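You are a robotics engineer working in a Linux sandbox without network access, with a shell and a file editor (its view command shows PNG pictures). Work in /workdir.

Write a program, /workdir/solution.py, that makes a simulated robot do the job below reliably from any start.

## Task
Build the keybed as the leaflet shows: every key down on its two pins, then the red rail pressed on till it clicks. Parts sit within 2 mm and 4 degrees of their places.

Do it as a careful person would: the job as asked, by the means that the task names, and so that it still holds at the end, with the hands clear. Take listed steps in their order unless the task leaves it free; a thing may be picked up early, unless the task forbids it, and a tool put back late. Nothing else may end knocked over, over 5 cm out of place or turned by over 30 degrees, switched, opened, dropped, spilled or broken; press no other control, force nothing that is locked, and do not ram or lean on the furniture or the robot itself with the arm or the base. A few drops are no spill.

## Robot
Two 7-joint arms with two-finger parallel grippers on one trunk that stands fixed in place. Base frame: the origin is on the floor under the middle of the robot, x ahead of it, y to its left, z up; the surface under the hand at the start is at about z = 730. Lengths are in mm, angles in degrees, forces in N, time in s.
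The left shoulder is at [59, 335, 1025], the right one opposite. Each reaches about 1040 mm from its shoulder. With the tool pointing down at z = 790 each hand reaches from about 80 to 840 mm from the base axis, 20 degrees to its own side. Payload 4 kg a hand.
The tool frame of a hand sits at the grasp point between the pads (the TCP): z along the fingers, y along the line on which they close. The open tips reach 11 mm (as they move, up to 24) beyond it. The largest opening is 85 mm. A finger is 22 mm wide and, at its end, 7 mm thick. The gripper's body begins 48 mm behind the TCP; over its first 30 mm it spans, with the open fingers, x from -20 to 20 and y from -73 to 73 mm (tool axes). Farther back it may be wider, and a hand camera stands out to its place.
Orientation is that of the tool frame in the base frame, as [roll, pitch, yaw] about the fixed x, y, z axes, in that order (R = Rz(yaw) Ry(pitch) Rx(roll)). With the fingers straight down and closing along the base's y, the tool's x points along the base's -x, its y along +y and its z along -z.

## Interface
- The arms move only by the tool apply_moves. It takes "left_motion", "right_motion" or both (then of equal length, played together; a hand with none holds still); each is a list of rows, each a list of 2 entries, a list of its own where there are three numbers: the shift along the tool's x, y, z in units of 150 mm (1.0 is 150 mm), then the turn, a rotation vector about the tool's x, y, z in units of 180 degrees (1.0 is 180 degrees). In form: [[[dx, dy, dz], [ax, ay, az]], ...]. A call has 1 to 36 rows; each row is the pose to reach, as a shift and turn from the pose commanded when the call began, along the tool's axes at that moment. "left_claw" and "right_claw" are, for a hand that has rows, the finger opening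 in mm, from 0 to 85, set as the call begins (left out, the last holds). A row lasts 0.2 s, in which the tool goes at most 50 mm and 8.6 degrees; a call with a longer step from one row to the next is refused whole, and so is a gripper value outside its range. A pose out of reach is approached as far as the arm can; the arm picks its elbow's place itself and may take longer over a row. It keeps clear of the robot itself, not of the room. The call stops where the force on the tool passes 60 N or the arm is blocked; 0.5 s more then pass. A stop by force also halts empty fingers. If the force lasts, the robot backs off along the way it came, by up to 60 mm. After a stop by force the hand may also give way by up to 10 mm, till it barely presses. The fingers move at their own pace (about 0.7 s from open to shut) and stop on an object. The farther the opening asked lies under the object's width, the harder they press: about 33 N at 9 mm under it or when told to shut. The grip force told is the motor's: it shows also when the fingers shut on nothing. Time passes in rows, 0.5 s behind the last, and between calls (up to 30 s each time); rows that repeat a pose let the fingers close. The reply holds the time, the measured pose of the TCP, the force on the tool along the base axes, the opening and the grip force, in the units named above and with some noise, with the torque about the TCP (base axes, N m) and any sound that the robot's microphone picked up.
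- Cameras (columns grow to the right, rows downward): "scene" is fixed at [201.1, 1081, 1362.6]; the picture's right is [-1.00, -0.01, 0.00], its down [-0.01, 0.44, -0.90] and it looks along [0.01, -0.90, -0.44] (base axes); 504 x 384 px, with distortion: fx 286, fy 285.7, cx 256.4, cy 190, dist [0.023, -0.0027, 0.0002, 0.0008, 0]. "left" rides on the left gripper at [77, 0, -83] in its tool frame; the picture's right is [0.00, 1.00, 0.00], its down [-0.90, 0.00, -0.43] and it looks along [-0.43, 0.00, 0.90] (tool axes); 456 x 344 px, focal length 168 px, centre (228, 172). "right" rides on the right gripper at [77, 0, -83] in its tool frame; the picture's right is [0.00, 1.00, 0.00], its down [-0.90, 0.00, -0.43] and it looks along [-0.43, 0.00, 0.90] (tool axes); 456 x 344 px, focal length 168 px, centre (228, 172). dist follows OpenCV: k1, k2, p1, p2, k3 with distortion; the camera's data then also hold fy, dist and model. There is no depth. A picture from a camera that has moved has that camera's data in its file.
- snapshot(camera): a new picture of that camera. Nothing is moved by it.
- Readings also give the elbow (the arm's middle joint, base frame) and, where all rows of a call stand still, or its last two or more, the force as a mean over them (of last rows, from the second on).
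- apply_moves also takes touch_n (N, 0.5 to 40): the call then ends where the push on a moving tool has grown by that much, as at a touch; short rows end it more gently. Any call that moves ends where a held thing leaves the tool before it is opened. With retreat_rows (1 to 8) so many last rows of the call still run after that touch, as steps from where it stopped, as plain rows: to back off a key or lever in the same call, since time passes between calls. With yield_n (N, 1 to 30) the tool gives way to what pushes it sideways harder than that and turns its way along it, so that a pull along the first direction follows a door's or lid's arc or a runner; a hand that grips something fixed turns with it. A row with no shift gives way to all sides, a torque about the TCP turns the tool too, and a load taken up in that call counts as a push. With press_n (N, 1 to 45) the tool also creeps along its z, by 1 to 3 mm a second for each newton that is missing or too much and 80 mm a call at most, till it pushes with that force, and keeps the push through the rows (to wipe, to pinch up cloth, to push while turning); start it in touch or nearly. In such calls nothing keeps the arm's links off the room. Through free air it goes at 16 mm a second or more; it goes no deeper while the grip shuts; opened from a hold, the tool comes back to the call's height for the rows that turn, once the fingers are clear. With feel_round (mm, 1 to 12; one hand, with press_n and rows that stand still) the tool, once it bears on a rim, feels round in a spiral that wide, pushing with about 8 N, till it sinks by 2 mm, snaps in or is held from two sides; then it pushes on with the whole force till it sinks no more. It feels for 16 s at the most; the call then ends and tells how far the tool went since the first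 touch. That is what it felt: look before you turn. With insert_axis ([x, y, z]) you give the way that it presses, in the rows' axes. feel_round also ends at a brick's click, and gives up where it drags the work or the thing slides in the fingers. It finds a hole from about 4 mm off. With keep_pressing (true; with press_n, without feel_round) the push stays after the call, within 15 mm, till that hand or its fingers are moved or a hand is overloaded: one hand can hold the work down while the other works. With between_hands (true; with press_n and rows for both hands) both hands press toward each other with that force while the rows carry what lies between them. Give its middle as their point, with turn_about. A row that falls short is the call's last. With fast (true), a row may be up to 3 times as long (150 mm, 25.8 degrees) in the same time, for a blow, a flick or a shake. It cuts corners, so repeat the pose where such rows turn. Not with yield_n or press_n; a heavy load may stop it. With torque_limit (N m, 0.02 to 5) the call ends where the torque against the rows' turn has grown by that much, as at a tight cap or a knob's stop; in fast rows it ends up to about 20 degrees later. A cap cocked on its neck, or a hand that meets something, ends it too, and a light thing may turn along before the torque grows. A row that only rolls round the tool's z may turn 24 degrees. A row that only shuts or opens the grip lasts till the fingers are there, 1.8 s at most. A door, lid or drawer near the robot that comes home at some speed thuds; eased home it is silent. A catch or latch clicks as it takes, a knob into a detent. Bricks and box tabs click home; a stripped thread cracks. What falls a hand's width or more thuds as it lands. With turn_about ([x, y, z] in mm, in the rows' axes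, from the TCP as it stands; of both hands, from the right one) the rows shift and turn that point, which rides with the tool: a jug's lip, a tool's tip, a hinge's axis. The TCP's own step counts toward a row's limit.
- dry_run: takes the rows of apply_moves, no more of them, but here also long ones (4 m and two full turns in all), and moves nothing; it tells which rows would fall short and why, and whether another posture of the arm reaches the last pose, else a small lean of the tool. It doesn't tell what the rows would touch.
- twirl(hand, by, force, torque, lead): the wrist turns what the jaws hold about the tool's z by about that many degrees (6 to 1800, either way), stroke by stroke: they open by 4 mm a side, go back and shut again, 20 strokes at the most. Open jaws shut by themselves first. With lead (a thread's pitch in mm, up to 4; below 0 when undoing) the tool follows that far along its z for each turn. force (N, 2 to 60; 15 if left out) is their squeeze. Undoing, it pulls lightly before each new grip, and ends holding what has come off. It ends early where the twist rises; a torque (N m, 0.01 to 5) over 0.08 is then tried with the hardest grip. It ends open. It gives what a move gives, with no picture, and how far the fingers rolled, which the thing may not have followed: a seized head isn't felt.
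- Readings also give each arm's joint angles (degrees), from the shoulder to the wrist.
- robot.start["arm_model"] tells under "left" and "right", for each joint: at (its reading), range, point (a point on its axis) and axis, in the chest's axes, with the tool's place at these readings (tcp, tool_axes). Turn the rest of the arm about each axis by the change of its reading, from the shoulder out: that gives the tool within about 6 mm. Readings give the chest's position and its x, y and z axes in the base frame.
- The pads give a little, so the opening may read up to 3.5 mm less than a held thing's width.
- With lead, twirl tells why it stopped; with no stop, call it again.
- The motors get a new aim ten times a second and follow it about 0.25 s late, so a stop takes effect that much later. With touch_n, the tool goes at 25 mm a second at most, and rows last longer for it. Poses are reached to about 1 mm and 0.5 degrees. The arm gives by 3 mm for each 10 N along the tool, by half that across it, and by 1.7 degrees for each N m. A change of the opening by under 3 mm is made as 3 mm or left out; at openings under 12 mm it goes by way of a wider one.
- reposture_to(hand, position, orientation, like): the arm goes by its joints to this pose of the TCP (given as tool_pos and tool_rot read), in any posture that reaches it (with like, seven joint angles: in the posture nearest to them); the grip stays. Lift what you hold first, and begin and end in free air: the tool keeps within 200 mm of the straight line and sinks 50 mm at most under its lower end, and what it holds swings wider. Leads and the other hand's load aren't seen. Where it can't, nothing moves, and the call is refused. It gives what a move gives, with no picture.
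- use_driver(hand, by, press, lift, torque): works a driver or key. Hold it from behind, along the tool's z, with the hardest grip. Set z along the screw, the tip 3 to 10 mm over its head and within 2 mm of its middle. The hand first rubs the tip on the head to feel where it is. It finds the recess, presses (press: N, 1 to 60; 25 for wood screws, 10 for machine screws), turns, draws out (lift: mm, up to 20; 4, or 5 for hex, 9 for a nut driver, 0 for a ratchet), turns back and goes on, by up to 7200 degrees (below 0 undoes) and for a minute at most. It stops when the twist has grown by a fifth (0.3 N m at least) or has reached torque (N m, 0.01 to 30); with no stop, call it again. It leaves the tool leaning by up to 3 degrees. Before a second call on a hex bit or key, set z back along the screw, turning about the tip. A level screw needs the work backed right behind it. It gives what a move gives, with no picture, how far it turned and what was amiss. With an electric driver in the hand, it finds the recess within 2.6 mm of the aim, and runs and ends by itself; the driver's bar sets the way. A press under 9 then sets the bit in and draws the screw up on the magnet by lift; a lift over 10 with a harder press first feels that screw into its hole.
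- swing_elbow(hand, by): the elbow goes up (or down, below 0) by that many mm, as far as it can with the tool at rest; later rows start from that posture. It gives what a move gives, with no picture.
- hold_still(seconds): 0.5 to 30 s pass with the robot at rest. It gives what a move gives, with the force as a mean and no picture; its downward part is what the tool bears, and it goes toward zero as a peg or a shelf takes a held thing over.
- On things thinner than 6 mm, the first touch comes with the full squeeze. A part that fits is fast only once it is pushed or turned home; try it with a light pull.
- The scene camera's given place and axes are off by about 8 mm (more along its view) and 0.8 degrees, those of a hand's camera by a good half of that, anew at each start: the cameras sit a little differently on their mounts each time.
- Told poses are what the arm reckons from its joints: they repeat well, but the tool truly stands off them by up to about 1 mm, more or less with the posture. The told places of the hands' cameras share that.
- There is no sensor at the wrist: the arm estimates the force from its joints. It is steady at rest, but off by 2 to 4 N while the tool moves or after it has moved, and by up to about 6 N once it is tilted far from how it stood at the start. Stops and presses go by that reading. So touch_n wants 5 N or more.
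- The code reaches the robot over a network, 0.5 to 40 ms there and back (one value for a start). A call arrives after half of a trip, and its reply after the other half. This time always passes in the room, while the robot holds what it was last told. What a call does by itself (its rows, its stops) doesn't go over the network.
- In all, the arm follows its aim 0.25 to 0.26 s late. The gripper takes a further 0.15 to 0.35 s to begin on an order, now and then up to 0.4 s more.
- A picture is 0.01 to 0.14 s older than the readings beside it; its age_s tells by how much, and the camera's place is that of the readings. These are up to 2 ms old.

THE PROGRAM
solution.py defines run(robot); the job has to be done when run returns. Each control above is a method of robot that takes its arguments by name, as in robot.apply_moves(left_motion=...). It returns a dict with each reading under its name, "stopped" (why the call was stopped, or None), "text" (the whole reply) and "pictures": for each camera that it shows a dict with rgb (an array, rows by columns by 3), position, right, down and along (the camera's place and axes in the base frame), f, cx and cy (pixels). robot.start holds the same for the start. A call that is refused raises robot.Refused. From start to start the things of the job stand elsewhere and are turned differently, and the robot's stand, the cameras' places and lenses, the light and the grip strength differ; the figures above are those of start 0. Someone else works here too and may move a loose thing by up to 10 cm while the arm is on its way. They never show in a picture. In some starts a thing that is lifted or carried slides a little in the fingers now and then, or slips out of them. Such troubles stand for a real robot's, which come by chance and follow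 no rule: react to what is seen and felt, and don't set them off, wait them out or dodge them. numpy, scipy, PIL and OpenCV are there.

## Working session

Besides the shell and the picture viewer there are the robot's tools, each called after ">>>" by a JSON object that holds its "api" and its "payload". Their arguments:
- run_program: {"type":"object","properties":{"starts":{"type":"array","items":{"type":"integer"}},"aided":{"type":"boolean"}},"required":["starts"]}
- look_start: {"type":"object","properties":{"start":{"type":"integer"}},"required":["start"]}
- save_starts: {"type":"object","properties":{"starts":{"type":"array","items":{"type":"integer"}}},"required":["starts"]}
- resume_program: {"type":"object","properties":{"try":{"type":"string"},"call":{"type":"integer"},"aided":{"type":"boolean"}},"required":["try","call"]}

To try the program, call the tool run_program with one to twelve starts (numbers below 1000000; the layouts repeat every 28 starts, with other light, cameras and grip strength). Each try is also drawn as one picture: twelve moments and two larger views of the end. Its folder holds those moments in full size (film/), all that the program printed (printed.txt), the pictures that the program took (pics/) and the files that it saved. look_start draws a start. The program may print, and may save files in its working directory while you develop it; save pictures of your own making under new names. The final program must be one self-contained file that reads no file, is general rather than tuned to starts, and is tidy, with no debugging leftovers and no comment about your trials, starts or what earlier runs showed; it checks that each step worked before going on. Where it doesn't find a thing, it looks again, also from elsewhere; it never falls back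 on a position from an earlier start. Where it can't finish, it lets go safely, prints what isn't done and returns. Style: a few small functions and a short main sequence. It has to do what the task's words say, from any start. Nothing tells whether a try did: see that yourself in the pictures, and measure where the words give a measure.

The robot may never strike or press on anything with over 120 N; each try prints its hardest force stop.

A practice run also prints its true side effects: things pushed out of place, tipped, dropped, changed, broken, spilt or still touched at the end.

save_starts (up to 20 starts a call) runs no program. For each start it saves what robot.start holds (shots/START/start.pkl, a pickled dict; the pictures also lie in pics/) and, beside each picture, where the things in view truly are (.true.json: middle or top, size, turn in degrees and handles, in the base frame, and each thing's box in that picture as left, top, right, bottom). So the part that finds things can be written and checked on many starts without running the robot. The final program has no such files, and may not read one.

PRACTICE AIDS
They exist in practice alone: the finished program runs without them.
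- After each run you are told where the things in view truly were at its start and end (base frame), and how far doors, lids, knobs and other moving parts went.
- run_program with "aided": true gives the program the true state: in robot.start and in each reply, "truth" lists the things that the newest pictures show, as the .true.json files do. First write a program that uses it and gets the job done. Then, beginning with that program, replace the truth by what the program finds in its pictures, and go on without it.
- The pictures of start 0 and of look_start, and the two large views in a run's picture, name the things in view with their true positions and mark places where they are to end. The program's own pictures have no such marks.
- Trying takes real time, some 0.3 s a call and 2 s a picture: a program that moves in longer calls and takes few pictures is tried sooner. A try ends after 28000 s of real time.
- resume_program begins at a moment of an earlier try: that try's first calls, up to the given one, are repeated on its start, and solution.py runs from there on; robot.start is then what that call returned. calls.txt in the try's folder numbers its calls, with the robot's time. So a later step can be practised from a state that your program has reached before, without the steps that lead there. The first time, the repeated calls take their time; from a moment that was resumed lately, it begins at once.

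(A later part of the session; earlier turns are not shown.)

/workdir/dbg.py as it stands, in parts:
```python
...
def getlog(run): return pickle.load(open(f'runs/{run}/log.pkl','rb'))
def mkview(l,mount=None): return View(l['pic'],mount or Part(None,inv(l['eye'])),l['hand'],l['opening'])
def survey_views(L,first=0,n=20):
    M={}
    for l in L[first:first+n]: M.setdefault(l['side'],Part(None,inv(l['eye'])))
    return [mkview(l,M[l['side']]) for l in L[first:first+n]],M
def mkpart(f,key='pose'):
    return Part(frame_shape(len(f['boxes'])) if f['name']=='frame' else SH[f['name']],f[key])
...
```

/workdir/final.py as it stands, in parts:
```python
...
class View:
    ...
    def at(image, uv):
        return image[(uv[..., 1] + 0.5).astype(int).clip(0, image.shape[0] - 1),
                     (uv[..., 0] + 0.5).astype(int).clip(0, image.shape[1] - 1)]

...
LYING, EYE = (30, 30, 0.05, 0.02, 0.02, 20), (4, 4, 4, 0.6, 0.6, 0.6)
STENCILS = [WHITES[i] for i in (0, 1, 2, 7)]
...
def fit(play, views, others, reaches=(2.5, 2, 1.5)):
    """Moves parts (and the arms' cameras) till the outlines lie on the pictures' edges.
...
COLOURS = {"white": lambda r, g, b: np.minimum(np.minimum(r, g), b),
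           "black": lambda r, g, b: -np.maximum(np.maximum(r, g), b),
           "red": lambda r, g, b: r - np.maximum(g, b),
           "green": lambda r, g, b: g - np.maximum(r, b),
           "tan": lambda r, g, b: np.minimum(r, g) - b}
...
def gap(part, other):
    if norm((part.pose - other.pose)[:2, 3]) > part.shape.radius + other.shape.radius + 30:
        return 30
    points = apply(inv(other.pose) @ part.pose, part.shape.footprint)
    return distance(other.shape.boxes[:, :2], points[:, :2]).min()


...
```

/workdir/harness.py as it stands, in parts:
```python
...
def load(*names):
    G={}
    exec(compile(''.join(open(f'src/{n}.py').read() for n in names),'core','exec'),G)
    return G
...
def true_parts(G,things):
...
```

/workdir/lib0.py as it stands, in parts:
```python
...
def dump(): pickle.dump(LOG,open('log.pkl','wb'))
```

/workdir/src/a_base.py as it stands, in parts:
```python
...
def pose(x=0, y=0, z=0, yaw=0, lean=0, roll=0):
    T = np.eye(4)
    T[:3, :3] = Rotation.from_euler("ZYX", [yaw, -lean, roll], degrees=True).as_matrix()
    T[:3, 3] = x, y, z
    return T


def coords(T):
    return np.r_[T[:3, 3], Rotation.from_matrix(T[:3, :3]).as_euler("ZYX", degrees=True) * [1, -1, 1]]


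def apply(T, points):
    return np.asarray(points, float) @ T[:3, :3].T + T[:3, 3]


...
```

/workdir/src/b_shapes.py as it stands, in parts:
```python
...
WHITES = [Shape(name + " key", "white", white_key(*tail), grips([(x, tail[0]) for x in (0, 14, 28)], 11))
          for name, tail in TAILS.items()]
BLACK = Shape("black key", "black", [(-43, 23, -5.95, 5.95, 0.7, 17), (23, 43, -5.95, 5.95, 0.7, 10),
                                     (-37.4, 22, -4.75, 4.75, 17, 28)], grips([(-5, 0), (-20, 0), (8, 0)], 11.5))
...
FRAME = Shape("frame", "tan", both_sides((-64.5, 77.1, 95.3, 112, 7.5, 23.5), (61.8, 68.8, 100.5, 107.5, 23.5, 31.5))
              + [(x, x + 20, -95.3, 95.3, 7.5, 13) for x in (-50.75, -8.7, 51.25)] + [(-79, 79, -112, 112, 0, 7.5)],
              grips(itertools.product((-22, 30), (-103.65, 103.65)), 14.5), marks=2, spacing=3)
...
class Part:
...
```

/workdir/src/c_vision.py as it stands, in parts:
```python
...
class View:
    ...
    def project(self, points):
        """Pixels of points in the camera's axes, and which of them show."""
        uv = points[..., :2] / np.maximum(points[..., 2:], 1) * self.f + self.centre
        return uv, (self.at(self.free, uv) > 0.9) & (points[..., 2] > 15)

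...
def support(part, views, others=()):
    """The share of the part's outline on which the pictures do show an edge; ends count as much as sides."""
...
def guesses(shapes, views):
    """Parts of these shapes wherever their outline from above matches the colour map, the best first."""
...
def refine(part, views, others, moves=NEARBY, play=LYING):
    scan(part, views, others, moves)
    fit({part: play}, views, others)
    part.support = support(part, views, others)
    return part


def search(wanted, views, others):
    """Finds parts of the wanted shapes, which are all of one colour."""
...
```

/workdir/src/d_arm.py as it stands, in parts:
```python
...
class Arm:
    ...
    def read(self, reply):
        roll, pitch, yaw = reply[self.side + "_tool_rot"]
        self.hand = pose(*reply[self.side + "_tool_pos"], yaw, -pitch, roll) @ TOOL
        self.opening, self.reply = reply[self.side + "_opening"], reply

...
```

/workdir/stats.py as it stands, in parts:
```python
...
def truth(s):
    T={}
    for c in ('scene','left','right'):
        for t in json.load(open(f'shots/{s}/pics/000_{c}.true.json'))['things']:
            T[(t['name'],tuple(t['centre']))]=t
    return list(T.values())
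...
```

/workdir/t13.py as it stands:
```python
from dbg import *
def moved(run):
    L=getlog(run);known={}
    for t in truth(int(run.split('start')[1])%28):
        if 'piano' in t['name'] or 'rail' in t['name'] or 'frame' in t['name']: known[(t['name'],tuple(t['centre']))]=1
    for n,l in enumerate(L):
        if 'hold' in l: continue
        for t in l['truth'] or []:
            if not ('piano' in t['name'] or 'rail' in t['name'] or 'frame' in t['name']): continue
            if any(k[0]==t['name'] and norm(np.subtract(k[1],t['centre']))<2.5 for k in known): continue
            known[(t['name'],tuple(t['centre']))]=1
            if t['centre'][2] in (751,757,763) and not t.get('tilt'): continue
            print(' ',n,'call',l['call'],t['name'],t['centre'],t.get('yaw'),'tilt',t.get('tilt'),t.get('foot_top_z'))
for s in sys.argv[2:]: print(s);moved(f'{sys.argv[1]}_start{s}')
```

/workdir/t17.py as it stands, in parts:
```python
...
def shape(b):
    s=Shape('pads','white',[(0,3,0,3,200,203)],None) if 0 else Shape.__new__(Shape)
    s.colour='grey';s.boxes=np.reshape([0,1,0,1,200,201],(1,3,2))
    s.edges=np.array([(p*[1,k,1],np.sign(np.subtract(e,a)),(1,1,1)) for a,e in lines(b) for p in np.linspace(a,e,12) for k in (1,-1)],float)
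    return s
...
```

View /workdir/start0/pics/000_scene.png

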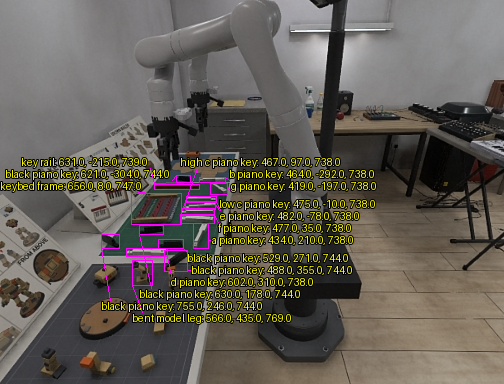

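View /workdir/runs/012_start7/film.png

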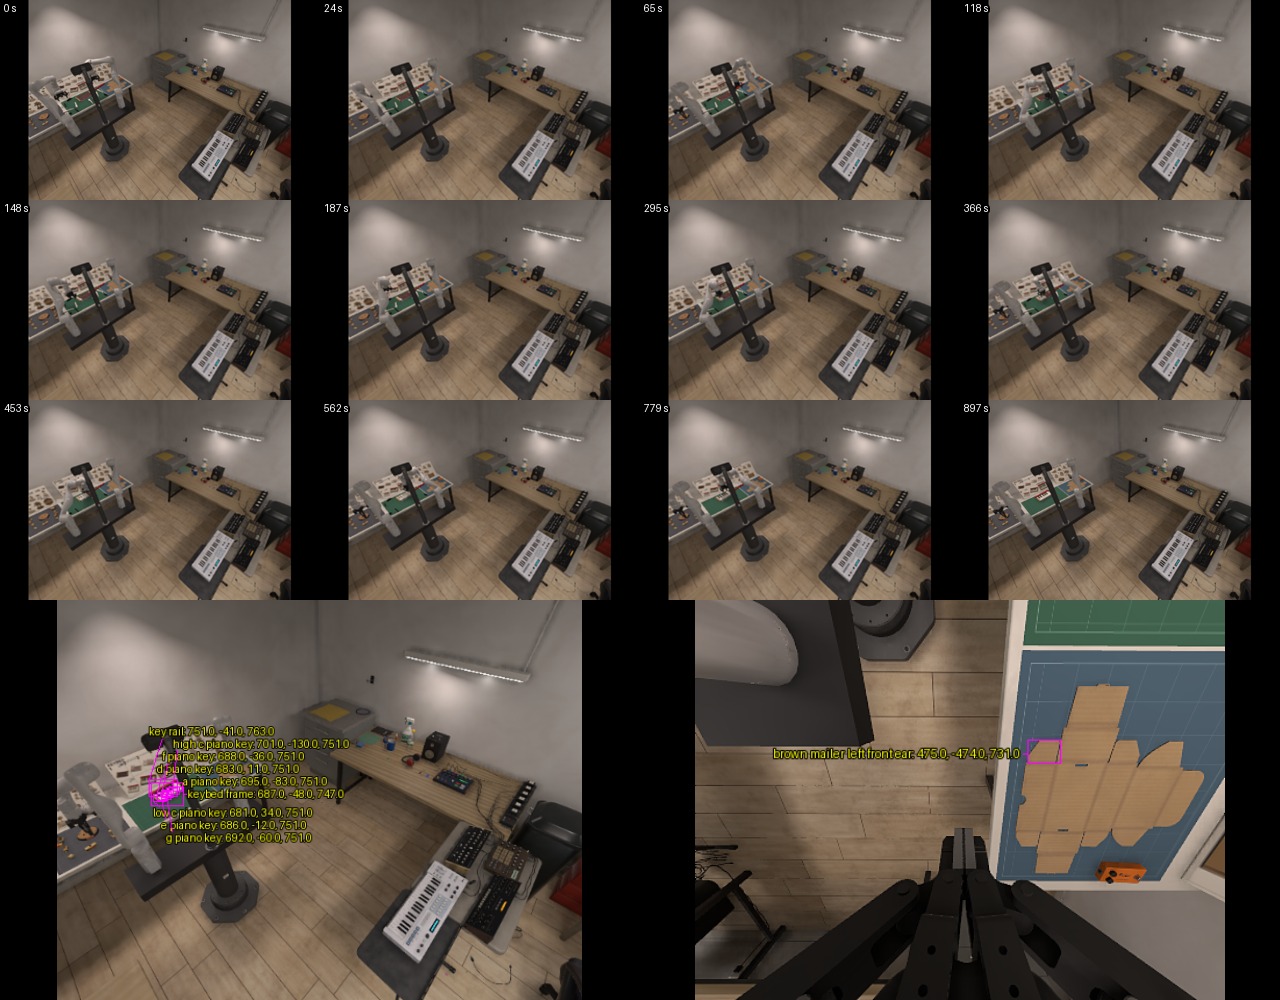

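```bash
cd /workdir; grep -n "install" runs/012_start7/log.txt | head -3; sed -n 28,58p runs/012_start7/log.txt | cut -c1-210; echo ...; tail -32 runs/012_start7/log.txt | cut -c1-230
```

```text
26:[45] install C3 key
50:[67] install D key
88:[123] install D key
[46]   follow right [330.0, -480.0, 980.0, -90.0, -0.0, 0.0] {} err [0.5, 0.7, 0.0, -0.2, 0.1, -0.0] stop  F [-1.3, -1.4, -0.3] open 85.1 [] 
[47]   follow left [329.6, 480.0, 980.0, 90.1, 0.1, 0.1] {'left_claw': 45.0} err [-0.1, 0.4, -0.1, 0.1, 0.1, 0.1] stop  F [1.8, 1.9, 0.0] open 45.1 [] 
[48]   follow left [503.6, -62.7, 811.7, 177.7, 10.0, 0.0] {} err [-0.2, 0.2, 1.1, 0.0, 0.2, 0.3] stop  F [0.0, 1.0, 0.5] open 45.1 [] [41.4, 56.8, 7.7, 59.2, -13.0, 73.0, -29.7]
[49]   refine view 20 C3 key moved [0.5, -0.1, 0.0, 0.0, -0.0, -0.0] at [499.1, -57.7, 730.1, 177.7, 0.0, 0.0] support 0.7
[50]   follow left [503.8, -62.8, 812.2, 177.7, 10.1, 0.2] {'left_claw': 22.9} err [-0.1, 0.1, 0.6, 0.0, 0.1, 0.1] stop  F [0.0, 1.1, 0.5] open 23.3 [] 
[51]   follow left [503.1, -62.6, 788.7, 177.7, 10.0, 0.0] {} err [0.3, 0.5, 0.1, 0.1, -0.2, -0.1] stop  F [-0.5, 1.7, 0.5] open 23.3 [] 
[52]   follow left [503.1, -62.6, 766.7, 177.7, 10.0, 0.0] {'touch_n': 8} err [0.3, 0.2, 0.1, 0.1, -0.2, -0.1] stop  F [0.9, 1.1, 0.3] open 23.3 [] 
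[53]   follow left [503.1, -62.6, 766.7, 177.7, 10.0, 0.0] {'left_claw': 0.0} err [0.4, 0.2, 0.3, 0.1, -0.2, -0.1] stop  F [1.0, 1.1, 0.8] open 12.9 [] 
[56]   follow left [676.0, 38.2, 812.2, 7.1, 10.0, 0.0] {} err [-0.1, 0.0, 0.9, 0.3, 0.1, -0.3] stop  F [1.7, 0.8, -0.2] open 12.9 [] 
[57]   refine view 22 frame moved [-0.2, 0.2, -0.0, -0.1, -0.0, 0.0] at [686.6, -47.9, 730.1, 7.1, -0.0, 0.0] support 0.59
[58]   follow left [675.8, 38.4, 806.2, 7.1, 10.0, 0.0] {} err [-0.3, -0.3, 0.5, -0.2, -0.2, 0.1] stop  F [0.7, 0.5, 0.4] open 12.9 [] 
[59]   follow left [675.8, 38.4, 801.2, 7.1, 10.0, 0.0] {} err [0.7, 0.2, 0.0, -0.2, -0.2, 0.0] stop  F [1.2, 0.2, -0.3] open 12.9 [] 
[60]   follow left [675.8, 38.4, 786.6, 7.1, 10.0, 0.0] {'touch_n': 6} err [-0.6, -0.4, 0.3, -0.2, 0.5, 0.0] stop  F [0.8, -0.3, 0.3] open 12.9 [] 
[61]   refine view 23 frame moved [0.3, -0.2, -0.0, -0.1, -0.0, 0.0] at [686.9, -48.0, 730.0, 7.0, -0.0, 0.0] support 0.58
[61] set_on [-0.8, -0.2, 6.7, -0.1, 0.5, 0.1] False 0.2
[62]   follow left [675.8, 38.4, 786.6, 7.1, 10.0, 0.0] {'left_claw': 17.9} err [-0.5, -0.3, 0.2, -0.2, 0.5, 0.0] stop  F [1.1, -0.2, 0.4] open 18.5 [] 
[63]   follow left [675.8, 38.4, 811.6, 7.1, 10.0, 0.0] {} err [-0.4, -0.1, 0.0, -0.2, 0.5, 0.0] stop  F [1.5, 0.7, -1.1] open 18.5 [] 
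[64]   follow left [675.8, 38.4, 811.6, 7.1, 10.0, 0.0] {'left_claw': 0.0} err [-0.4, -0.1, 0.0, -0.2, 0.5, 0.0] stop  F [1.5, 0.7, -1.1] open 0.0 [] 
[65]   follow left [675.9, 38.2, 803.8, 7.0, 10.0, 0.0] {} err [-0.3, -0.2, 0.1, -0.1, 0.5, 0.0] stop  F [0.0, 1.6, -0.1] open 0.0 [] 
[66]   follow left [675.9, 38.2, 774.8, 7.0, 10.0, 0.0] {'touch_n': 6} err [2.0, -0.3, 10.7, -0.1, 0.2, 0.0] stop stopped in row 16 (left hand): the force on the tool changed by as muc F [1.3, 0.0, 2.4] open 0.
[67]   follow left [675.9, 38.2, 805.8, 7.0, 10.0, 0.0] {} err [-0.6, 0.2, -0.1, -0.1, 0.2, 0.0] stop  F [0.2, -0.3, -0.8] open 0.0 [] 
[67] press -0.2 0s
[67] install D key
[67] take left D key at [588.0, 125.5, 730.0, -10.5, 0.0, -0.0] grip [-4.2, 0.0, 36.6, 180.0, -10.0, 0.0]
[68]   follow left [675.9, 38.2, 805.8, 7.0, 10.0, 0.0] {'left_claw': 45.0} err [-0.6, 0.2, -0.1, -0.1, 0.2, 0.0] stop  F [0.3, -0.3, -0.8] open 44.8 [] 
[70]   follow left [583.9, 126.3, 811.6, 169.5, -10.0, 0.0] {} err [0.9, 0.1, -0.3, 0.2, -0.3, -0.0] stop  F [0.0, 0.9, 0.0] open 44.8 [] 
[71]   refine view 24 D key moved [-0.0, -0.0, 0.0, -0.0, -0.0, 0.0] at [588.0, 125.4, 730.0, -10.5, 0.0, -0.0] support 0.74
[72]   follow left [583.5, 126.3, 811.4, 169.6, -10.2, 0.0] {'left_claw': 22.9} err [0.5, 0.1, -0.0, 0.1, -0.1, -0.0] stop  F [0.0, 0.9, -0.1] open 22.9 [] 
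[73]   follow left [583.9, 126.2, 788.6, 169.5, -10.0, 0.0] {} err [0.7, 0.3, -0.3, 0.1, -0.1, -0.1] stop  F [0.6, -0.6, 0.9] open 22.9 [] 
[74]   follow left [583.9, 126.2, 766.6, 169.5, -10.0, 0.0] {'touch_n': 8} err [0.1, 0.2, -0.1, 0.1, -0.1, -0.1] stop  F [1.4, 0.4, -0.3] open 22.9 [] 
[75]   follow left [583.9, 126.2, 766.6, 169.5, -10.0, 0.0] {'left_claw': 0.0} err [-0.0, 0.2, -0.2, 0.1, -0.1, -0.1] stop  F [1.1, 0.5, 1.1] open 12.9 [] 
...
left_elbow: [90.1, 345.9, 1444.1]
right_tool_pos: [757.7, -125.6, 798.1]
right_tool_rot: [-179.9, -14.9, 6.9]
right_contact_force: [-3.0, -1.0, 5.8]
right_moment: [0.09, 0.24, 0.05]
right_opening: 0.0
right_finger_force: 31.8
right_joint angles: [19.1, 60.2, 4.4, 55.5, -1.5, 49.7, -9.7]
right_elbow: [406.8, -216.0, 1234.0]
right joints allow a turn about the tool's z of: [190.0, -210.0]
chest position: [-0.2, 0.2, 1024.8]
chest axes: [[1.0, 0.0, 0.0002], [0.0, 1.0, 0.0], [-0.0002, 0.0, 1.0]]
stopped in row 18 (right hand): the force on the tool changed by as much as was asked; the commanded pose now lies on the row's line, as far along as the tool got
[459]   follow right [330.0, -480.0, 980.0, -90.0, -0.0, 0.0] {} err [0.7, 1.6, 10.8, -0.1, -0.0, 0.2] stop  F [-0.6, -0.3, -1.2] open 0.0 [] [-42.5, 4.7, -14.3, 112.8, 1.2, 62.5, 117.6]
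[459] MISHAP the right arm was stopped on its way
[459] Traceback (most recent call last):
  File "solution.py", line 906, in run
    _run(_Robot(robot))
    ~~~~^^^^^^^^^^^^^^^
  File "solution.py", line 830, in run
    recover(bench)
    ~~~~~~~^^^^^^^
  File "solution.py", line 804, in recover
    arm.park()
    ~~~~~~~~^^
  File "solution.py", line 492, in park
    self.travel(pose(330, 480 * self.sign, 980, 90 * self.sign))
    ~~~~~~~~~~~^^^^^^^^^^^^^^^^^^^^^^^^^^^^^^^^^^^^^^^^^^^^^^^^^
  File "solution.py", line 480, in travel
    raise Mishap(f"the {self.side} arm was stopped on its way")
<run_path>.Mishap: the right arm was stopped on its way
```

```bash
cd /workdir; for s in 5 7 19; do echo == $s; grep -B1 "left the tool\|held thing" runs/012_start$s/log.txt | grep follow | cut -c1-200; done; python t13.py 012 5 7 19 2 27| cut -c1-150
cat > t20.py <<'E'
from dbg import *
# seated offsets from truth
import collections
D=collections.defaultdict(list)
for s in (1,2,3,5,7,10,14,19,21,27):
    L=getlog(f'012_start{s}');seen={}
    for l in L:
        T=l['truth'] or []
        fr=[t for t in T if t['name']=='keybed frame']
        if not fr: continue
        F=pose(*fr[0]['centre'][:2],730,fr[0]['yaw']+90)
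        for t in T:
            if ('piano' in t['name'] or 'rail' in t['name']) and t['centre'][2] in (751,757,763):
                p=apply(inv(F),t['centre']);seen[(t['name'],round(p[1]/12))]=p
    for k in ('black','rail','white'):
        v=[p[0] for (n,_),p in seen.items() if (k in n) or (k=='white' and 'black' not in n and 'rail' not in n)]
        if v: D[k].append(np.mean(v))
for k,v in D.items(): print(k,np.round(v,1),np.mean(v).round(2))
E
python t20.py
```

```text
== 5
[336]   follow right [524.7, 61.0, 767.3, -178.0, 10.0, -0.0] {'right_claw': 0.0} err [0.4, -0.1, -0.4, -0.0, 0.2, 0.1] stop  F [0.1, -0.1, 0.0] open 11.9 [] 
[338]   follow right [713.9, -111.4, 811.9, -1.9, 10.0, 0.1] {} err [-146.5, 134.0, 75.1, -140.6, 17.8, -6.5] stop stopped in row 10 (right hand): the held thing left the tool; the comm F [0.3, -0.2, 
[444]   follow right [583.0, 118.3, 766.5, -223.0, 5.0, -0.0] {'right_claw': 0.0} err [-0.9, -0.5, -0.6, 0.1, -0.1, -0.2] stop  F [-0.2, 1.3, 1.7] open 11.9 [] 
[446]   follow right [727.5, -181.0, 811.1, -1.9, 5.0, 0.0] {} err [-131.8, 261.6, 60.5, 163.1, 9.7, 1.5] stop stopped in row 8 (right hand): the held thing left the tool; the comma F [-0.1, 0.2, -0.2
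[521]   follow right [663.9, 4.9, 765.6, -169.0, -0.0, -0.0] {'right_claw': 0.0} err [-0.1, -0.2, 0.3, -0.1, 0.1, -0.1] stop  F [-0.4, 1.4, 0.8] open 11.9 [] 
[523]   follow right [729.8, -208.0, 810.8, -1.8, 0.0, 0.0] {} err [-57.2, 166.8, 49.7, -132.1, 0.0, 0.1] stop stopped in row 10 (right hand): the held thing left the tool; the comm F [-0.5, -0.4, -0.
== 7
[75]   follow left [583.9, 126.2, 766.6, 169.5, -10.0, 0.0] {'left_claw': 0.0} err [-0.0, 0.2, -0.2, 0.1, -0.1, -0.1] stop  F [1.1, 0.5, 1.1] open 12.9 [] 
[77]   follow left [679.4, 10.2, 811.6, 187.0, -10.0, -0.0] {} err [54.8, -99.6, 58.6, -13.7, -0.3, 2.3] stop stopped in row 6 (left hand): the held thing left the tool; the comman F [0.4, 0.6, 0.1] o
== 19
[314]   follow right [373.5, -372.6, 767.6, -78.5, -15.0, -0.0] {'right_claw': 0.0} err [0.5, 0.3, 0.4, 0.1, 0.1, -0.2] stop  F [0.0, 1.0, 0.8] open 11.9 [] 
[316]   follow right [671.3, -98.4, 812.6, -165.8, -15.0, 0.0] {} err [-0.0, 1.2, -0.0, -0.2, 0.1, 0.0] stop stopped in row 20 (right hand): the held thing left the tool; the comm F [1.4, 0.3, 0.5] op
5
  22 call 61 f piano key [541.0, -125.0, 738.0] -110.0 tilt 0 [730.0, 747.0]
  24 call 72 keybed frame [708.0, -184.0, 747.0] -92.0 tilt 0 [730.0, 764.0]
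  42 call 159 f piano key [480.0, -128.0, 738.0] -105.0 tilt 0 [730.0, 747.0]
  72 call 257 a piano key [565.0, 25.0, 738.0] 111.0 tilt 0 [730.0, 747.0]
  90 call 344 black piano key [521.0, 30.0, 744.0] 114.0 tilt 0 [730.0, 758.0]
  124 call 452 black piano key [579.0, 107.0, 744.0] 60.0 tilt 0 [730.0, 758.0]
  150 call 529 black piano key [675.0, -30.0, 744.0] 142.0 tilt 0 [730.0, 758.0]
  176 call 609 black piano key [640.0, 50.0, 744.0] -90.0 tilt 0 [730.0, 758.0]
7
  72 call 274 high c piano key [565.0, 125.0, 738.0] -50.0 tilt 0 [730.0, 747.0]
  98 call 423 key rail [640.0, -275.0, 739.0] -60.0 tilt 0 [730.0, 748.0]
19
  20 call 49 low c piano key [509.0, -116.0, 738.0] -86.0 tilt 0 [730.0, 747.0]
  83 call 322 black piano key [542.0, -95.0, 736.0] -99.0 tilt 90 [730.0, 742.0]
2
  37 call 142 g piano key [544.0, -341.0, 738.0] -92.0 tilt 0 [730.0, 747.0]
  87 call 343 black piano key [540.0, 100.0, 744.0] -90.0 tilt 0 [730.0, 758.0]
  93 call 381 black piano key [615.0, 100.0, 744.0] -70.0 tilt 0 [730.0, 758.0]
27
  22 call 60 b piano key [515.0, -175.0, 738.0] -170.0 tilt 0 [730.0, 747.0]
  24 call 74 g piano key [540.0, -350.0, 738.0] 30.0 tilt 0 [730.0, 747.0]
  26 call 87 black piano key [516.0, -375.0, 744.0] 30.0 tilt 0 [730.0, 758.0]
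  28 call 99 keybed frame [668.0, -246.0, 747.0] -173.0 tilt 0 [730.0, 764.0]
  31 call 118 low c piano key [715.0, -75.0, 738.0] 89.0 tilt 0 [730.0, 747.0]
  36 call 145 d piano key [597.0, 16.0, 738.0] -89.0 tilt 0 [730.0, 747.0]
  98 call 412 black piano key [640.0, 100.0, 744.0] -50.0 tilt 0 [730.0, 758.0]
black [27.8 27.2 28.  27.7 27.7 28.  28.  27.6] 27.74
rail [64.  64.  64.  64.  63.5] 63.89
white [3.6 3.  3.6 3.2 3.3 3.5 3.3 3.2 3.1] 3.32
```

```bash
cd /workdir; cat > t21.py <<'E'
from dbg import *
import collections
D=collections.defaultdict(list)
for s in (1,2,3,5,7,10,14,19,21,27):
    run=f'012_start{s}';L=getlog(run);V,M=survey_views(L);P=true_parts(G,truth(s));T=[p.pose for p in P]
    for k,m in pickle.load(open(f'runs/{run}/mount.pkl','rb')).items(): M[k].pose=m
    fit({**dict.fromkeys(P,LYING),**dict.fromkeys(M.values(),MOUNTED)},V,P)
    fit({**dict.fromkeys(P,LYING),**dict.fromkeys(M.values(),MOUNTED)},V,P)
    pickle.dump(({k:m.pose for k,m in M.items()},[p.pose for p in P]),open(f'runs/{run}/cal.pkl','wb'))
    for p,t in zip(P,T): D[p.shape.colour].append(coords(inv(t)@p.pose))
    D['world'].append(np.mean([(p.pose-t)[:3,3] for p,t in zip(P,T)],0))
    # single views of the frame vs survey
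    F=[p for p in P if p.shape is FRAME][0]
    if s in (5,27): continue
    for free in (0,1):
      E=[]
      for l in L:
        for f in l['fits']:
            if f['name']=='frame':
                p=mkpart(f);p.pose=F.pose;v=mkview(l,M[l['side']])
                fit({p:(30,30,1.0 if free else .05,.02,.02,20)},[v],[]);E.append(coords(inv(F.pose)@p.pose)[:4])
      print(s,free,np.mean(E,0).round(2),np.std(E,0).round(2))
for k,v in D.items(): print(k,np.mean(v,0).round(2),np.std(v,0).round(2))
E
python t21.py
```

```text
1 0 [-0.2  -0.09 -0.06 -0.01] [0.2  0.23 0.04 0.06]
1 1 [-0.25 -0.06 -0.3  -0.03] [0.19 0.23 0.24 0.06]
2 0 [-0.16 -0.12  0.03  0.03] [0.13 0.18 0.04 0.06]
2 1 [-0.11 -0.08  0.13  0.03] [0.14 0.17 0.17 0.06]
3 0 [-0.22 -0.09  0.02 -0.02] [0.28 0.19 0.05 0.09]
3 1 [-0.19 -0.13  0.06 -0.03] [0.36 0.19 0.2  0.08]
7 0 [-0.2   0.04  0.02 -0.05] [0.16 0.19 0.07 0.05]
7 1 [-0.25 -0.02 -0.06 -0.05] [0.24 0.22 0.38 0.05]
10 0 [-0.12 -0.18 -0.05 -0.03] [0.14 0.33 0.03 0.17]
10 1 [-0.18 -0.19 -0.43 -0.01] [0.32 0.22 0.34 0.07]
14 0 nan nan
14 1 nan nan
19 0 [-0.11 -0.25 -0.04  0.02] [0.18 0.2  0.03 0.06]
19 1 [-0.16 -0.21 -0.23  0.02] [0.2  0.17 0.22 0.04]
21 0 [-0.26  0.03  0.06  0.04] [0.45 0.97 0.02 0.09]
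21 1 [-0.4  -0.12  0.6  -0.  ] [0.29 0.83 0.26 0.09]
tan [-0.09 -0.17  0.13  0.06 -0.    0.02] [0.37 0.41 0.24 0.19 0.01 0.03]
white [ 0.05 -0.04  0.01 -0.03  0.   -0.  ] [0.35 0.38 0.14 0.27 0.   0.  ]
black [ 0.04  0.08  0.    0.02  0.   -0.  ] [0.43 0.44 0.06 0.33 0.   0.  ]
red [ 0.15  0.02  0.09 -0.09 -0.   -0.  ] [0.67 0.37 0.1  0.33 0.01 0.01]
world [-0.    0.06  0.02] [0.21 0.19 0.08]
numpy/_core/fromnumeric.py:3860: RuntimeWarning: Mean of empty slice.
  return _methods._mean(a, axis=axis, dtype=dtype,
numpy/_core/_methods.py:144: RuntimeWarning: invalid value encountered in scalar divide
  ret = ret.dtype.type(ret / rcount)
numpy/_core/_methods.py:222: RuntimeWarning: Degrees of freedom <= 0 for slice
  ret = _var(a, axis=axis, dtype=dtype, out=out, ddof=ddof,
numpy/_core/_methods.py:180: RuntimeWarning: invalid value encountered in divide
  arrmean = um.true_divide(arrmean, div, out=arrmean,
numpy/_core/_methods.py:214: RuntimeWarning: invalid value encountered in scalar divide
  ret = ret.dtype.type(ret / rcount)
```

```bash
cd /workdir; for s in 1 3 7 10 2; do echo == $s; awk '/install rail/{f=1} f' runs/012_start$s/log.txt | grep "touch_n': 35\|heard\|\] press\|set_on" | sed -e 's/stopped in row/row/' -e 's/(.* hand): the force on the tool changed by as muc//' -e "s/{'touch_n': 35}//" -e 's/  follow//'| cut -c1-150 | tail -14; done; grep -h -i "heard" runs/012*/log.txt runs/012*/calls.txt | cut -c1-100| sort | uniq -c | sort -rn | head; head -5 runs/012_start1/calls.txt | cut -c1-200
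```

```text
== 1
[378] set_on [0.2, 0.5, 6.7, -0.2, 0.7, 0.0] True 5.7
[384]  right [703.7, -181.8, 756.3, -284.9, 5.1, -0.0]  err [4.5, -1.0, 40.3, -0.1, -0.2, -0.3] stop row 18 (right hand): the force on the tool change
[385] press 0.6 0s
== 3
[339] set_on [0.9, 0.9, 8.2, 0.2, 0.4, -0.0] True 7.6
[345]  right [748.4, -25.6, 758.1, -165.5, -20.0, -0.0]  err [-13.7, -0.4, 37.5, 0.2, -0.6, 0.0] stop  F [-25.8, -11.9, 46.9] open 0.0 [] [21.4, 61.4,
[346] press -0.1 0s
[350]  right [748.3, 56.4, 758.2, -150.5, -25.0, 0.0]  err [-17.3, -0.4, 35.9, 0.0, -0.7, 0.3] stop  F [-23.9, -14.5, 44.3] open 0.0 [] [23.6, 64.3, -
[351] press -0.2 0s
[355]  right [750.2, -111.6, 757.8, -150.5, -15.0, 0.0]  err [-10.6, -0.3, 38.4, 0.1, -0.2, 0.4] stop  F [-25.1, -8.6, 49.4] open 0.0 [] [8.1, 61.9, -
[356] press -0.2 0s
== 7
[434] set_on [-0.5, -0.3, 10.0, -0.0, 0.1, 0.1] True 10.0
[440] set_on [0.3, 0.7, 6.2, 0.3, -0.3, -0.2] True 6.0
[446]  left [743.4, -33.8, 758.1, 141.9, -25.0, 0.0]  err [-17.3, 1.5, 36.1, 0.2, -1.2, 0.0] stop  F [-21.6, 12.9, 45.9] open 0.0 [] [29.2, 61.0, 8.1,
[447] press 0.1 0s
[451]  left [735.4, 46.7, 757.8, 156.9, -15.0, -0.0]  err [-10.6, -0.1, 38.6, -0.0, -0.5, 0.2] stop  F [-24.6, 10.8, 48.5] open 0.0 [] [29.2, 61.2, 17
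[452] press -0.0 0s
[457]  right [755.5, -125.3, 757.8, -173.1, -15.0, -0.0]  err [-12.5, 0.6, 38.4, -0.0, 0.1, -0.1] stop row 18 (right hand): the force on the tool chan
[458] press 0.3 0s
== 10
[331] set_on [0.1, 0.3, 6.4, 0.5, -0.1, 0.1] True 6.3
[337]  right [623.8, -105.6, 755.3, -90.2, 0.1, -0.0]  err [-0.5, 0.7, 40.4, -0.2, -0.1, 0.0] stop row 16 (right hand): the force on the tool changed 
[338] press 0.4 0s
== 2
[412] set_on [-0.3, 0.2, 9.8, 0.3, -0.4, 0.3] True 9.6
[418] set_on [1.8, -1.3, 10.7, 0.1, -0.0, 0.1] True 10.7
[424] set_on [-0.9, 0.8, 10.0, -0.0, -0.0, 0.2] True 10.0
[430] set_on [0.0, 0.0, 10.4, -0.5, 0.2, -0.0] True 10.5
[493] set_on [0.1, 0.9, 7.6, -0.1, 0.2, 0.3] True 7.3
[499]  right [714.9, -104.0, 757.2, -17.8, 10.0, -0.0]  err [7.1, 0.9, 39.1, -0.2, 0.3, 0.1] stop  F [-21.1, -7.8, 53.8] open 0.0 [] [12.9, 62.8, -23.
[500] press -0.3 0s
[504]  right [675.9, -29.4, 757.2, -2.8, 10.0, -0.0]  err [8.2, 1.3, 39.4, 0.0, 0.2, 0.0] stop row 18 (right hand): the force on the tool changed by a
[505] press 0.2 0s
      1 [338]   follow right [713.9, -111.4, 811.9, -1.9, 10.0, 0.1] {} err [-146.5, 134.0, 75.1, -140.6, 17
1 4.2 s reposture_to
2 17.8 s reposture_to
3 18.7 s apply_moves
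4 22.2 s apply_moves
5 22.2 s snapshot
```

```bash
cd /workdir; grep -i -h -o ".\{0,60\}click.\{0,60\}" runs/012*/log.txt runs/011*/log.txt runs/012*/printed.txt | head; grep -h -o "\['[^']*thud[^]]*\]" runs/012*/log.txt | sort | uniq -c; for s in 1 10; do awk '/install rail/{f=1} f' runs/012_start$s/log.txt | grep "^\[" | awk '/set_on/{g=1} g' | cut -c1-230 | head -12; done; grep -n "force" runs/012_start1/log.txt | grep right_contact
```

```text
      1 ['heard: thud']
[378] set_on [0.2, 0.5, 6.7, -0.2, 0.7, 0.0] True 5.7
[379]   follow right [704.3, -255.4, 793.5, -270.0, 0.1, -0.1] {'right_claw': 29.0} err [-0.1, 0.3, 0.4, -0.1, 0.0, 0.2] stop  F [0.0, -0.6, 0.4] open 29.2 [] 
[380]   follow right [704.3, -255.4, 818.5, -270.0, 0.1, -0.1] {} err [0.3, 0.1, 0.5, -0.1, 0.0, 0.2] stop  F [0.5, -0.7, -0.2] open 29.2 [] 
[381]   follow right [704.3, -255.4, 818.5, -270.0, 0.1, -0.1] {'right_claw': 0.0} err [0.3, 0.1, 0.6, -0.1, 0.0, 0.2] stop  F [0.6, -0.6, -0.1] open 0.0 [] 
[382]   follow right [703.7, -181.8, 814.3, -284.9, 5.1, -0.0] {} err [0.6, -0.1, 1.1, -0.1, 0.3, 0.1] stop  F [-1.1, -0.2, -0.3] open 0.0 [] [15.9, 58.5, 13.5, 54.8, -18.0, 66.3, -106.9]
[384]   follow right [703.7, -181.8, 756.3, -284.9, 5.1, -0.0] {'touch_n': 35} err [4.5, -1.0, 40.3, -0.1, -0.2, -0.3] stop stopped in row 18 (right hand): the force on the tool changed by as mu F [-2.4, 0.9, 2.9] open 0.0 [] 
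[385]   follow right [703.7, -181.8, 816.3, -284.9, 5.1, -0.0] {} err [2.4, -1.0, 12.4, -0.1, -0.1, -0.4] stop  F [0.0, -0.3, -0.3] open 0.0 [] [16.5, 57.6, 14.2, 54.2, -17.7, 67.5, -107.4]
[385] press 0.6 0s
[385] time_s: 660.4
[386]   follow right [703.7, -181.8, 816.3, -284.9, 5.1, -0.0] {'right_claw': 0.0} err [2.3, -0.9, 12.2, -0.1, -0.1, -0.4] stop  F [-0.1, -0.3, -0.2] open 0.0 [] [16.5, 57.6, 14.2, 54.2, -17.7, 67.5, -107.4]
[387]   follow right [702.0, -98.4, 815.1, -299.9, 10.1, 0.0] {} err [3.4, -0.9, 11.8, -0.1, -0.3, -0.5] stop  F [-1.2, 0.3, -1.5] open 0.0 [] [23.5, 57.3, 16.2, 56.3, -23.0, 61.8, -125.5]
[387] MISHAP the right arm was stopped on its way
[331] set_on [0.1, 0.3, 6.4, 0.5, -0.1, 0.1] True 6.3
[332]   follow right [624.1, -130.9, 794.0, -89.6, 0.1, -0.0] {'right_claw': 29.1} err [-0.2, -0.4, 0.2, -0.1, -0.1, 0.1] stop  F [1.2, -1.2, 0.4] open 29.0 [] 
[333]   follow right [624.1, -130.9, 819.0, -89.6, 0.1, -0.0] {} err [-0.5, 0.2, 0.6, -0.1, -0.1, 0.1] stop  F [0.7, -0.6, -1.0] open 29.0 [] 
[334]   follow right [624.1, -130.9, 819.0, -89.6, 0.1, -0.0] {'right_claw': 0.0} err [-0.5, 0.2, 0.6, -0.1, -0.1, 0.1] stop  F [0.7, -0.6, -1.0] open 0.0 [] 
[335]   follow right [623.8, -105.6, 813.3, -90.2, 0.1, -0.0] {} err [-0.5, 0.3, 0.6, 0.0, -0.1, 0.2] stop  F [-0.6, -0.9, -0.7] open 0.0 [] 
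[337]   follow right [623.8, -105.6, 755.3, -90.2, 0.1, -0.0] {'touch_n': 35} err [-0.5, 0.7, 40.4, -0.2, -0.1, 0.0] stop stopped in row 16 (right hand): the force on the tool changed by as mu F [-1.1, -3.5, 3.6] open 0.0 [] 
[338]   follow right [623.8, -105.6, 815.3, -90.2, 0.1, -0.0] {} err [-0.0, -0.6, 13.5, -0.2, -0.1, 0.1] stop  F [0.8, -0.7, 0.3] open 0.0 [] [13.7, 52.9, -17.1, 66.3, 15.3, 62.8, 58.3]
[338] press 0.4 0s
[338] time_s: 592.1
[339]   follow right [623.8, -105.6, 815.3, -90.2, 0.1, -0.0] {'right_claw': 0.0} err [-0.0, -0.5, 13.4, -0.2, -0.1, 0.0] stop  F [0.9, -0.7, 0.4] open 0.0 [] [13.7, 52.9, -17.1, 66.2, 15.3, 62.9, 58.3]
[340]   follow right [623.5, -190.6, 813.4, -90.2, 0.1, -0.0] {} err [0.5, -0.7, 13.2, -0.3, -0.2, -0.4] stop  F [0.7, -2.4, 0.6] open 0.0 [] [4.6, 50.1, -17.7, 73.1, 15.5, 59.4, 65.2]
[340] MISHAP the right arm was stopped on its way
417:right_contact_force: [-2.4, 0.9, 2.9]
```

```bash
cd /workdir; python - <<'E'
import re,glob,collections
D=collections.defaultdict(list);O=collections.defaultdict(list)
for f in sorted(glob.glob('runs/012*/log.txt')):
    cur=None;took=None
    for l in open(f):
        m=re.match(r'\[\d+\] install (.*)',l)
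        if m: cur=m.group(1)
        m=re.match(r'\[\d+\] take \w+ (.*?) at',l)
        if m: took=m.group(1)
        m=re.search(r"_claw': 0.0}.*open ([\d.]+)",l)
        if m and took: O[took].append(float(m.group(1)));took=None
        m=re.match(r'\[\d+\] set_on (\[.*\]) (\w+) (.*)',l)
        if m and m.group(2)=='True' and cur!='rail': print(f[13:20],cur,m.group(1),m.group(3))
for k,v in O.items(): print(k,min(x for x in v if x>1),max(v),len(v))
E
cat > t22.py <<'E'
from dbg import *
for s in (1,2,3,5,7,10,14,19,21,27):
    run=f'012_start{s}';L=getlog(run);V,M=survey_views(L);P=true_parts(G,truth(s))
    ms,ps=pickle.load(open(f'runs/{run}/cal.pkl','rb'))
    for k in ms: M[k].pose=ms[k]
    for p,t in zip(P,ps): p.pose=t
    W={p.shape.name[:-4]:p for p in P if p.shape in WHITES}
    sc=lambda a,b: refine(Part(W[b].shape,W[a].pose),V,[p for p in P if p.shape.colour in('tan','red')],pose()[None]).support
    print(s,[(round(sc(a,a)-sc(a,b),3),round(sc(b,b)-sc(b,a),3)) for a,b in(('C3','F'),('E','B'))],'black',[round(support(p,V,P),2) for p in P if p.shape is BLACK],flush=True)
E
python t22.py | sed 's/np.float64//g'
```

```text
t1/log. C3 key [1.2, -0.3, 11.5, -0.2, 0.5, 0.0] 4.6
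t1/log. C3 key [2.2, -0.3, 12.1, 0.2, 0.1, 0.1] 5.1
t1/log. G key [0.5, 0.4, 11.6, -0.3, 0.1, 0.0] 4.7
t1/log. G key [2.3, 0.1, 12.6, 0.2, 0.1, 0.0] 5.6
t1/log. A key [0.6, 0.3, 11.6, -0.2, 0.2, 0.1] 4.8
t1/log. A key [0.9, -0.3, 12.0, 0.4, -0.1, -0.2] 5.2
t21/log F key [2.9, 0.3, 11.7, 0.2, 0.2, -0.2] 5.0
t5/log. C3 key [-0.1, 0.3, 10.0, 0.2, 0.4, -0.2] 3.1
t5/log. C3 key [2.5, 1.1, 12.3, 0.1, 0.5, 0.2] 5.4
t5/log. B key [0.2, 0.4, 11.6, 0.0, 0.2, -0.0] 5.0
t5/log. B key [2.2, 0.5, 15.0, 0.2, 0.0, -0.0] 8.4
t5/log. black key [1.0, -0.1, 12.4, -0.0, 0.4, 0.2] 6.1
t5/log. black key [2.3, 0.3, 12.4, -0.2, 0.8, 0.2] 6.1
C3 key 12.7 13.2 10
D key 12.7 12.9 10
E key 12.7 12.9 9
F key 11.8 12.1 10
G key 11.8 12.1 11
A key 11.8 12.1 10
B key 11.8 12.1 9
C4 key 21.8 22.4 9
black key 11.8 12.1 49
rail 24.0 24.1 9
frame 16.7 16.7 2
1 [((0.003), (0.041)), ((0.032), (0.024))] black [(0.57), (0.52), (0.65), (0.52), (0.51)]
2 [((0.029), (0.034)), ((0.026), (0.022))] black [(0.57), (0.59), (0.62), (0.58), (0.55)]
3 [((0.038), (0.007)), ((0.018), (0.037))] black [(0.45), (0.55), (0.53), (0.49), (0.55)]
5 [((0.071), (-0.007)), ((0.062), (-0.018))] black [(0.55), (0.46), (0.53), (0.6), (0.59)]
7 [((0.047), (0.006)), ((0.049), (0.01))] black [(0.42), (0.5), (0.48), (0.45), (0.41)]
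10 [((0.052), (0.004)), ((0.064), (-0.002))] black [(0.54), (0.42), (0.54), (0.58), (0.52)]
14 [((0.052), (-0.01)), ((0.037), (0.002))] black [(0.42), (0.53), (0.47), (0.4), (0.43)]
19 [((0.041), (0.022)), ((0.046), (-0.014))] black [(0.6), (0.48), (0.61), (0.59), (0.56)]
21 [((0.028), (0.026)), ((0.049), (0.016))] black [(0.57), (0.49), (0.57), (0.56), (0.47)]
27 [((0.037), (0.017)), ((0.021), (0.029))] black [(0.48), (0.54), (0.51), (0.51), (0.48)]
```

```bash
cd /workdir; cp -r src old/src3; cat > t23.py <<'E'
from dbg import *
def interior(part):
    b=part.shape.marks[:1] if part.shape.colour=='white' else part.shape.marks
    return np.array([(x,bb[1].mean(),bb[2].mean()) for bb in part.shape.marks for x in np.linspace(*bb[0],6)[1:-1]])
def tint(part,V,ref):
    out=[]
    for v,r in zip(V,ref):
        if norm((v.camera-part.pose)[:3,3])>450: continue
        uv,sh=v.project(apply(inv(v.camera)@part.pose,interior(part)))
        out+=list((COLOURS[part.shape.colour](*np.log(v.at(v.image,uv)+12).T)-COLOURS[part.shape.colour](*r))[sh])
    return np.percentile(out,[10,50,90]).round(2).tolist()
for s in (1,2,3,5,7,10,14,19,21,27):
    run=f'012_start{s}';L=getlog(run);V,M=survey_views(L);P=true_parts(G,truth(s))
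    ms,ps=pickle.load(open(f'runs/{run}/cal.pkl','rb'))
    for k in ms: M[k].pose=ms[k]
    for p,t in zip(P,ps): p.pose=t
    pts=np.mgrid[480:760:10,-250:250:10,730:731].reshape(3,-1).T
    ref=[]
    for v in V:
        uv,sh=v.project(apply(inv(v.camera),pts));ref.append(np.median(np.log(v.at(v.image,uv)[sh]+12),0))
    ref=np.array(ref)
    print(s,'mat',(np.exp(ref[:10].mean(0))-12).round(),(np.exp(ref[10:].mean(0))-12).round(),ref[:10,1].std().round(2))
    for c,st in (('black',[BLACK]),('white',STENCILS)):
        T=[tint(p,V,ref) for p in P if p.shape.colour==c]
        fal=[refine(g,V,P) for g in itertools.islice((g for g in guesses(st,V) if all(gap(g,o)>-1 for o in P)),8)]
        fal=sorted([f for f in fal if all(gap(f,o)>-1 for o in P)],key=lambda p:-p.support)[:2]
        print('   ',c,np.min(T,0),np.max(T,0),[(float(round(f.support,2)),f.pose[:2,3].round().tolist(),tint(f,V,ref)[1]) for f in fal],flush=True)
E
python t23.py
```

```text
1 mat [nan nan nan] [nan nan nan] nan
    black [nan nan nan] [nan nan nan] [(0.17, [577.0, 340.0], nan)]
    white [nan nan nan] [nan nan nan] [(0.16, [365.0, 360.0], nan), (0.15, [365.0, 314.0], nan)]
2 mat [nan nan nan] [nan nan nan] nan
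    black [nan nan nan] [nan nan nan] [(0.22, [574.0, 382.0], nan), (0.2, [673.0, 404.0], nan)]
    white [nan nan nan] [nan nan nan] [(0.18, [365.0, 269.0], nan), (0.17, [365.0, 285.0], nan)]
3 mat [nan nan nan] [nan nan nan] nan
    black [nan nan nan] [nan nan nan] [(0.26, [696.0, -141.0], 0.21), (0.26, [717.0, -141.0], 0.19)]
    white [nan nan nan] [nan nan nan] [(0.17, [411.0, -311.0], nan), (0.15, [411.0, -353.0], nan)]
5 mat [nan nan nan] [nan nan nan] nan
    black [nan nan nan] [nan nan nan] [(0.18, [628.0, 332.0], nan), (0.17, [543.0, -47.0], 0.18)]
    white [nan nan nan] [nan nan nan] [(0.14, [412.0, -256.0], nan), (0.13, [412.0, -620.0], nan)]
7 mat [nan nan nan] [nan nan nan] nan
    black [nan nan nan] [nan nan nan] [(0.14, [628.0, 480.0], nan)]
    white [nan nan nan] [nan nan nan] [(0.15, [416.0, -7.0], 0.87), (0.15, [411.0, -356.0], nan)]
10 mat [nan nan nan] [nan nan nan] nan
    black [nan nan nan] [nan nan nan] [(0.18, [574.0, 431.0], nan), (0.16, [646.0, 429.0], nan)]
    white [nan nan nan] [nan nan nan] [(0.15, [365.0, -273.0], nan), (0.14, [365.0, 352.0], nan)]
14 mat [59. 80. 61.] [nan nan nan] 0.21
    black [nan nan nan] [nan nan nan] [(0.18, [439.0, -183.0], 0.35), (0.17, [574.0, 431.0], 0.08)]
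    white [nan nan nan] [nan nan nan] [(0.16, [365.0, -349.0], nan), (0.16, [365.0, -261.0], nan)]
19 mat [nan nan nan] [nan nan nan] nan
    black [nan nan nan] [nan nan nan] [(0.27, [307.0, -163.0], 0.37), (0.23, [596.0, 415.0], nan)]
    white [nan nan nan] [nan nan nan] [(0.16, [369.0, 542.0], nan), (0.15, [364.0, 607.0], nan)]
21 mat [nan nan nan] [nan nan nan] nan
    black [nan nan nan] [nan nan nan] [(0.21, [698.0, 482.0], nan), (0.2, [625.0, 483.0], nan)]
    white [nan nan nan] [nan nan nan] [(0.16, [412.0, 72.0], 1.03), (0.14, [417.0, 12.0], 1.04)]
27 mat [54. 76. 69.] [nan nan nan] 0.09
    black [nan nan nan] [nan nan nan] [(0.18, [926.0, -317.0], -0.33), (0.18, [764.0, 284.0], -0.22)]
    white [nan nan nan] [nan nan nan] [(0.12, [463.0, -583.0], nan), (0.12, [458.0, -289.0], nan)]
numpy/_core/fromnumeric.py:3860: RuntimeWarning: Mean of empty slice.
  return _methods._mean(a, axis=axis, dtype=dtype,
numpy/_core/_methods.py:136: RuntimeWarning: invalid value encountered in divide
  ret = um.true_divide(
```

```bash
cd /workdir; python - <<'E'
s=open('t23.py').read()
s=s.replace("ref.append(np.median(np.log(v.at(v.image,uv)[sh]+12),0))\n    ref=np.array(ref)","ref.append(np.log(v.at(v.image,uv)[sh]+12))\n    ref=np.array([np.median(np.vstack(ref[:10]),0)]*10+[np.median(np.vstack(ref[10:]),0)]*10)")
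s=s.replace("sorted([f for f in fal if all(gap(f,o)>-1 for o in P)],key=lambda p:-p.support)[:2]","sorted([f for f in fal if all(gap(f,o)>-1 for o in P)],key=lambda p:-p.support)[:1]").replace("(1,2,3,5,7,10,14,19,21,27)","(1,3,7,14,19,21,27)")
open('t23.py','w').write(s)
E
python t23.py 2>&1 | sed 's/np.float64//g'
```

```text
1 mat [63. 79. 71.] [60. 78. 69.] 0.0
    black [-0.15  0.31  1.02] [0.24 0.67 1.27] [(0.17, [577.0, 340.0], -0.28)]
    white [0.23 0.84 1.04] [0.87 1.07 1.19] [(0.16, [365.0, 360.0], 0.9)]
3 mat [50. 73. 61.] [49. 71. 58.] 0.0
    black [-0.08  0.49  0.77] [0.2  0.59 1.22] [(0.26, [696.0, -141.0], 0.18)]
    white [0.29 1.   1.14] [0.93 1.1  1.24] [(0.17, [411.0, -311.0], 0.99)]
7 mat [68. 90. 71.] [56. 78. 66.] 0.0
    black [-0.23  0.56  0.87] [0.03 0.73 1.33] [(0.14, [628.0, 480.0], 0.1)]
    white [0.06 0.89 1.  ] [0.77 1.06 1.15] [(0.15, [416.0, -7.0], 0.91)]
14 mat [52. 73. 55.] [57. 75. 60.] 0.0
    black [-0.17  0.49  0.96] [0.19 0.58 1.28] [(0.18, [439.0, -183.0], 0.31)]
    white [0.39 0.84 1.02] [0.78 1.02 1.08] [(0.16, [365.0, -349.0], 0.82)]
19 mat [52. 81. 72.] [49. 71. 67.] 0.0
    black [-0.14  0.47  0.87] [0.24 0.59 1.38] [(0.27, [307.0, -163.0], 0.35)]
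    white [0.38 1.04 1.15] [0.99 1.15 1.27] [(0.16, [369.0, 542.0], 1.11)]
21 mat [55. 83. 69.] [56. 84. 70.] 0.0
    black [0.06 0.56 0.73] [0.36 0.69 1.22] [(0.21, [698.0, 482.0], -0.3)]
    white [0.46 1.07 1.15] [0.99 1.12 1.28] [(0.16, [412.0, 72.0], 0.99)]
27 mat [52. 78. 68.] [63. 94. 81.] 0.0
    black [-0.14  0.54  0.92] [0.24 0.69 1.24] [(0.18, [926.0, -317.0], -0.32)]
    white [0.36 0.99 1.13] [0.91 1.13 1.22] [(0.12, [463.0, -583.0], 0.98)]
```

```bash
cd /workdir; python - <<'E'
import re,glob,collections,numpy as np
D=collections.defaultdict(list)
for f in sorted(glob.glob('runs/012*/log.txt')):
    for l in open(f):
        m=re.search(r'refine view \d+ (.*) moved (\[.*?\]).*support ([\d.]+)',l)
        if m: D[m.group(1) if m.group(1) in('frame','rail','black key') else 'white'].append((float(m.group(3)),f[14:16],max(map(abs,eval(m.group(2))))))
for k,v in D.items(): print(k,len(v),sorted(v)[:9],np.median([x[0] for x in v]))
E
```

```text
white 81 [(0.23, '19', 8.5), (0.53, '7/', 0.3), (0.63, '10', 0.6), (0.67, '19', 0.2), (0.67, '21', 0.4), (0.68, '1/', 0.2), (0.68, '1/', 1.0), (0.68, '5/', 0.3), (0.68, '5/', 0.3)] 0.77
frame 274 [(0.31, '10', 0.5), (0.41, '10', 0.8), (0.41, '5/', 0.7), (0.43, '2/', 0.2), (0.45, '2/', 0.2), (0.45, '27', 0.2), (0.45, '27', 0.2), (0.45, '27', 0.4), (0.46, '2/', 0.1)] 0.62
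black key 50 [(0.26, '19', 7.5), (0.32, '7/', 0.5), (0.38, '10', 4.6), (0.39, '19', 16.8), (0.4, '5/', 1.3), (0.42, '3/', 0.3), (0.43, '5/', 0.9), (0.44, '5/', 0.3), (0.46, '19', 0.5)] 0.54
rail 9 [(0.62, '5/', 0.7), (0.65, '7/', 0.1), (0.68, '27', 0.8), (0.7, '10', 0.8), (0.71, '2/', 0.3), (0.71, '7/', 0.4), (0.74, '1/', 0.4), (0.74, '2/', 0.5), (0.76, '3/', 0.1)] 0.71
```

```bash
cd /workdir; grep -h "refine view.*black" runs/012_start{10,7,5,3}/log.txt | cut -c1-140 | awk '{print}' | sort -k NF | head -30 | cut -d' ' -f5-14,22-; grep -A8 "black key moved \[-\?4.6" runs/012_start10/log.txt | grep -v follow | cut -c1-150
```

```text
sort: invalid number at field start: invalid count at start of ‘NF’
```

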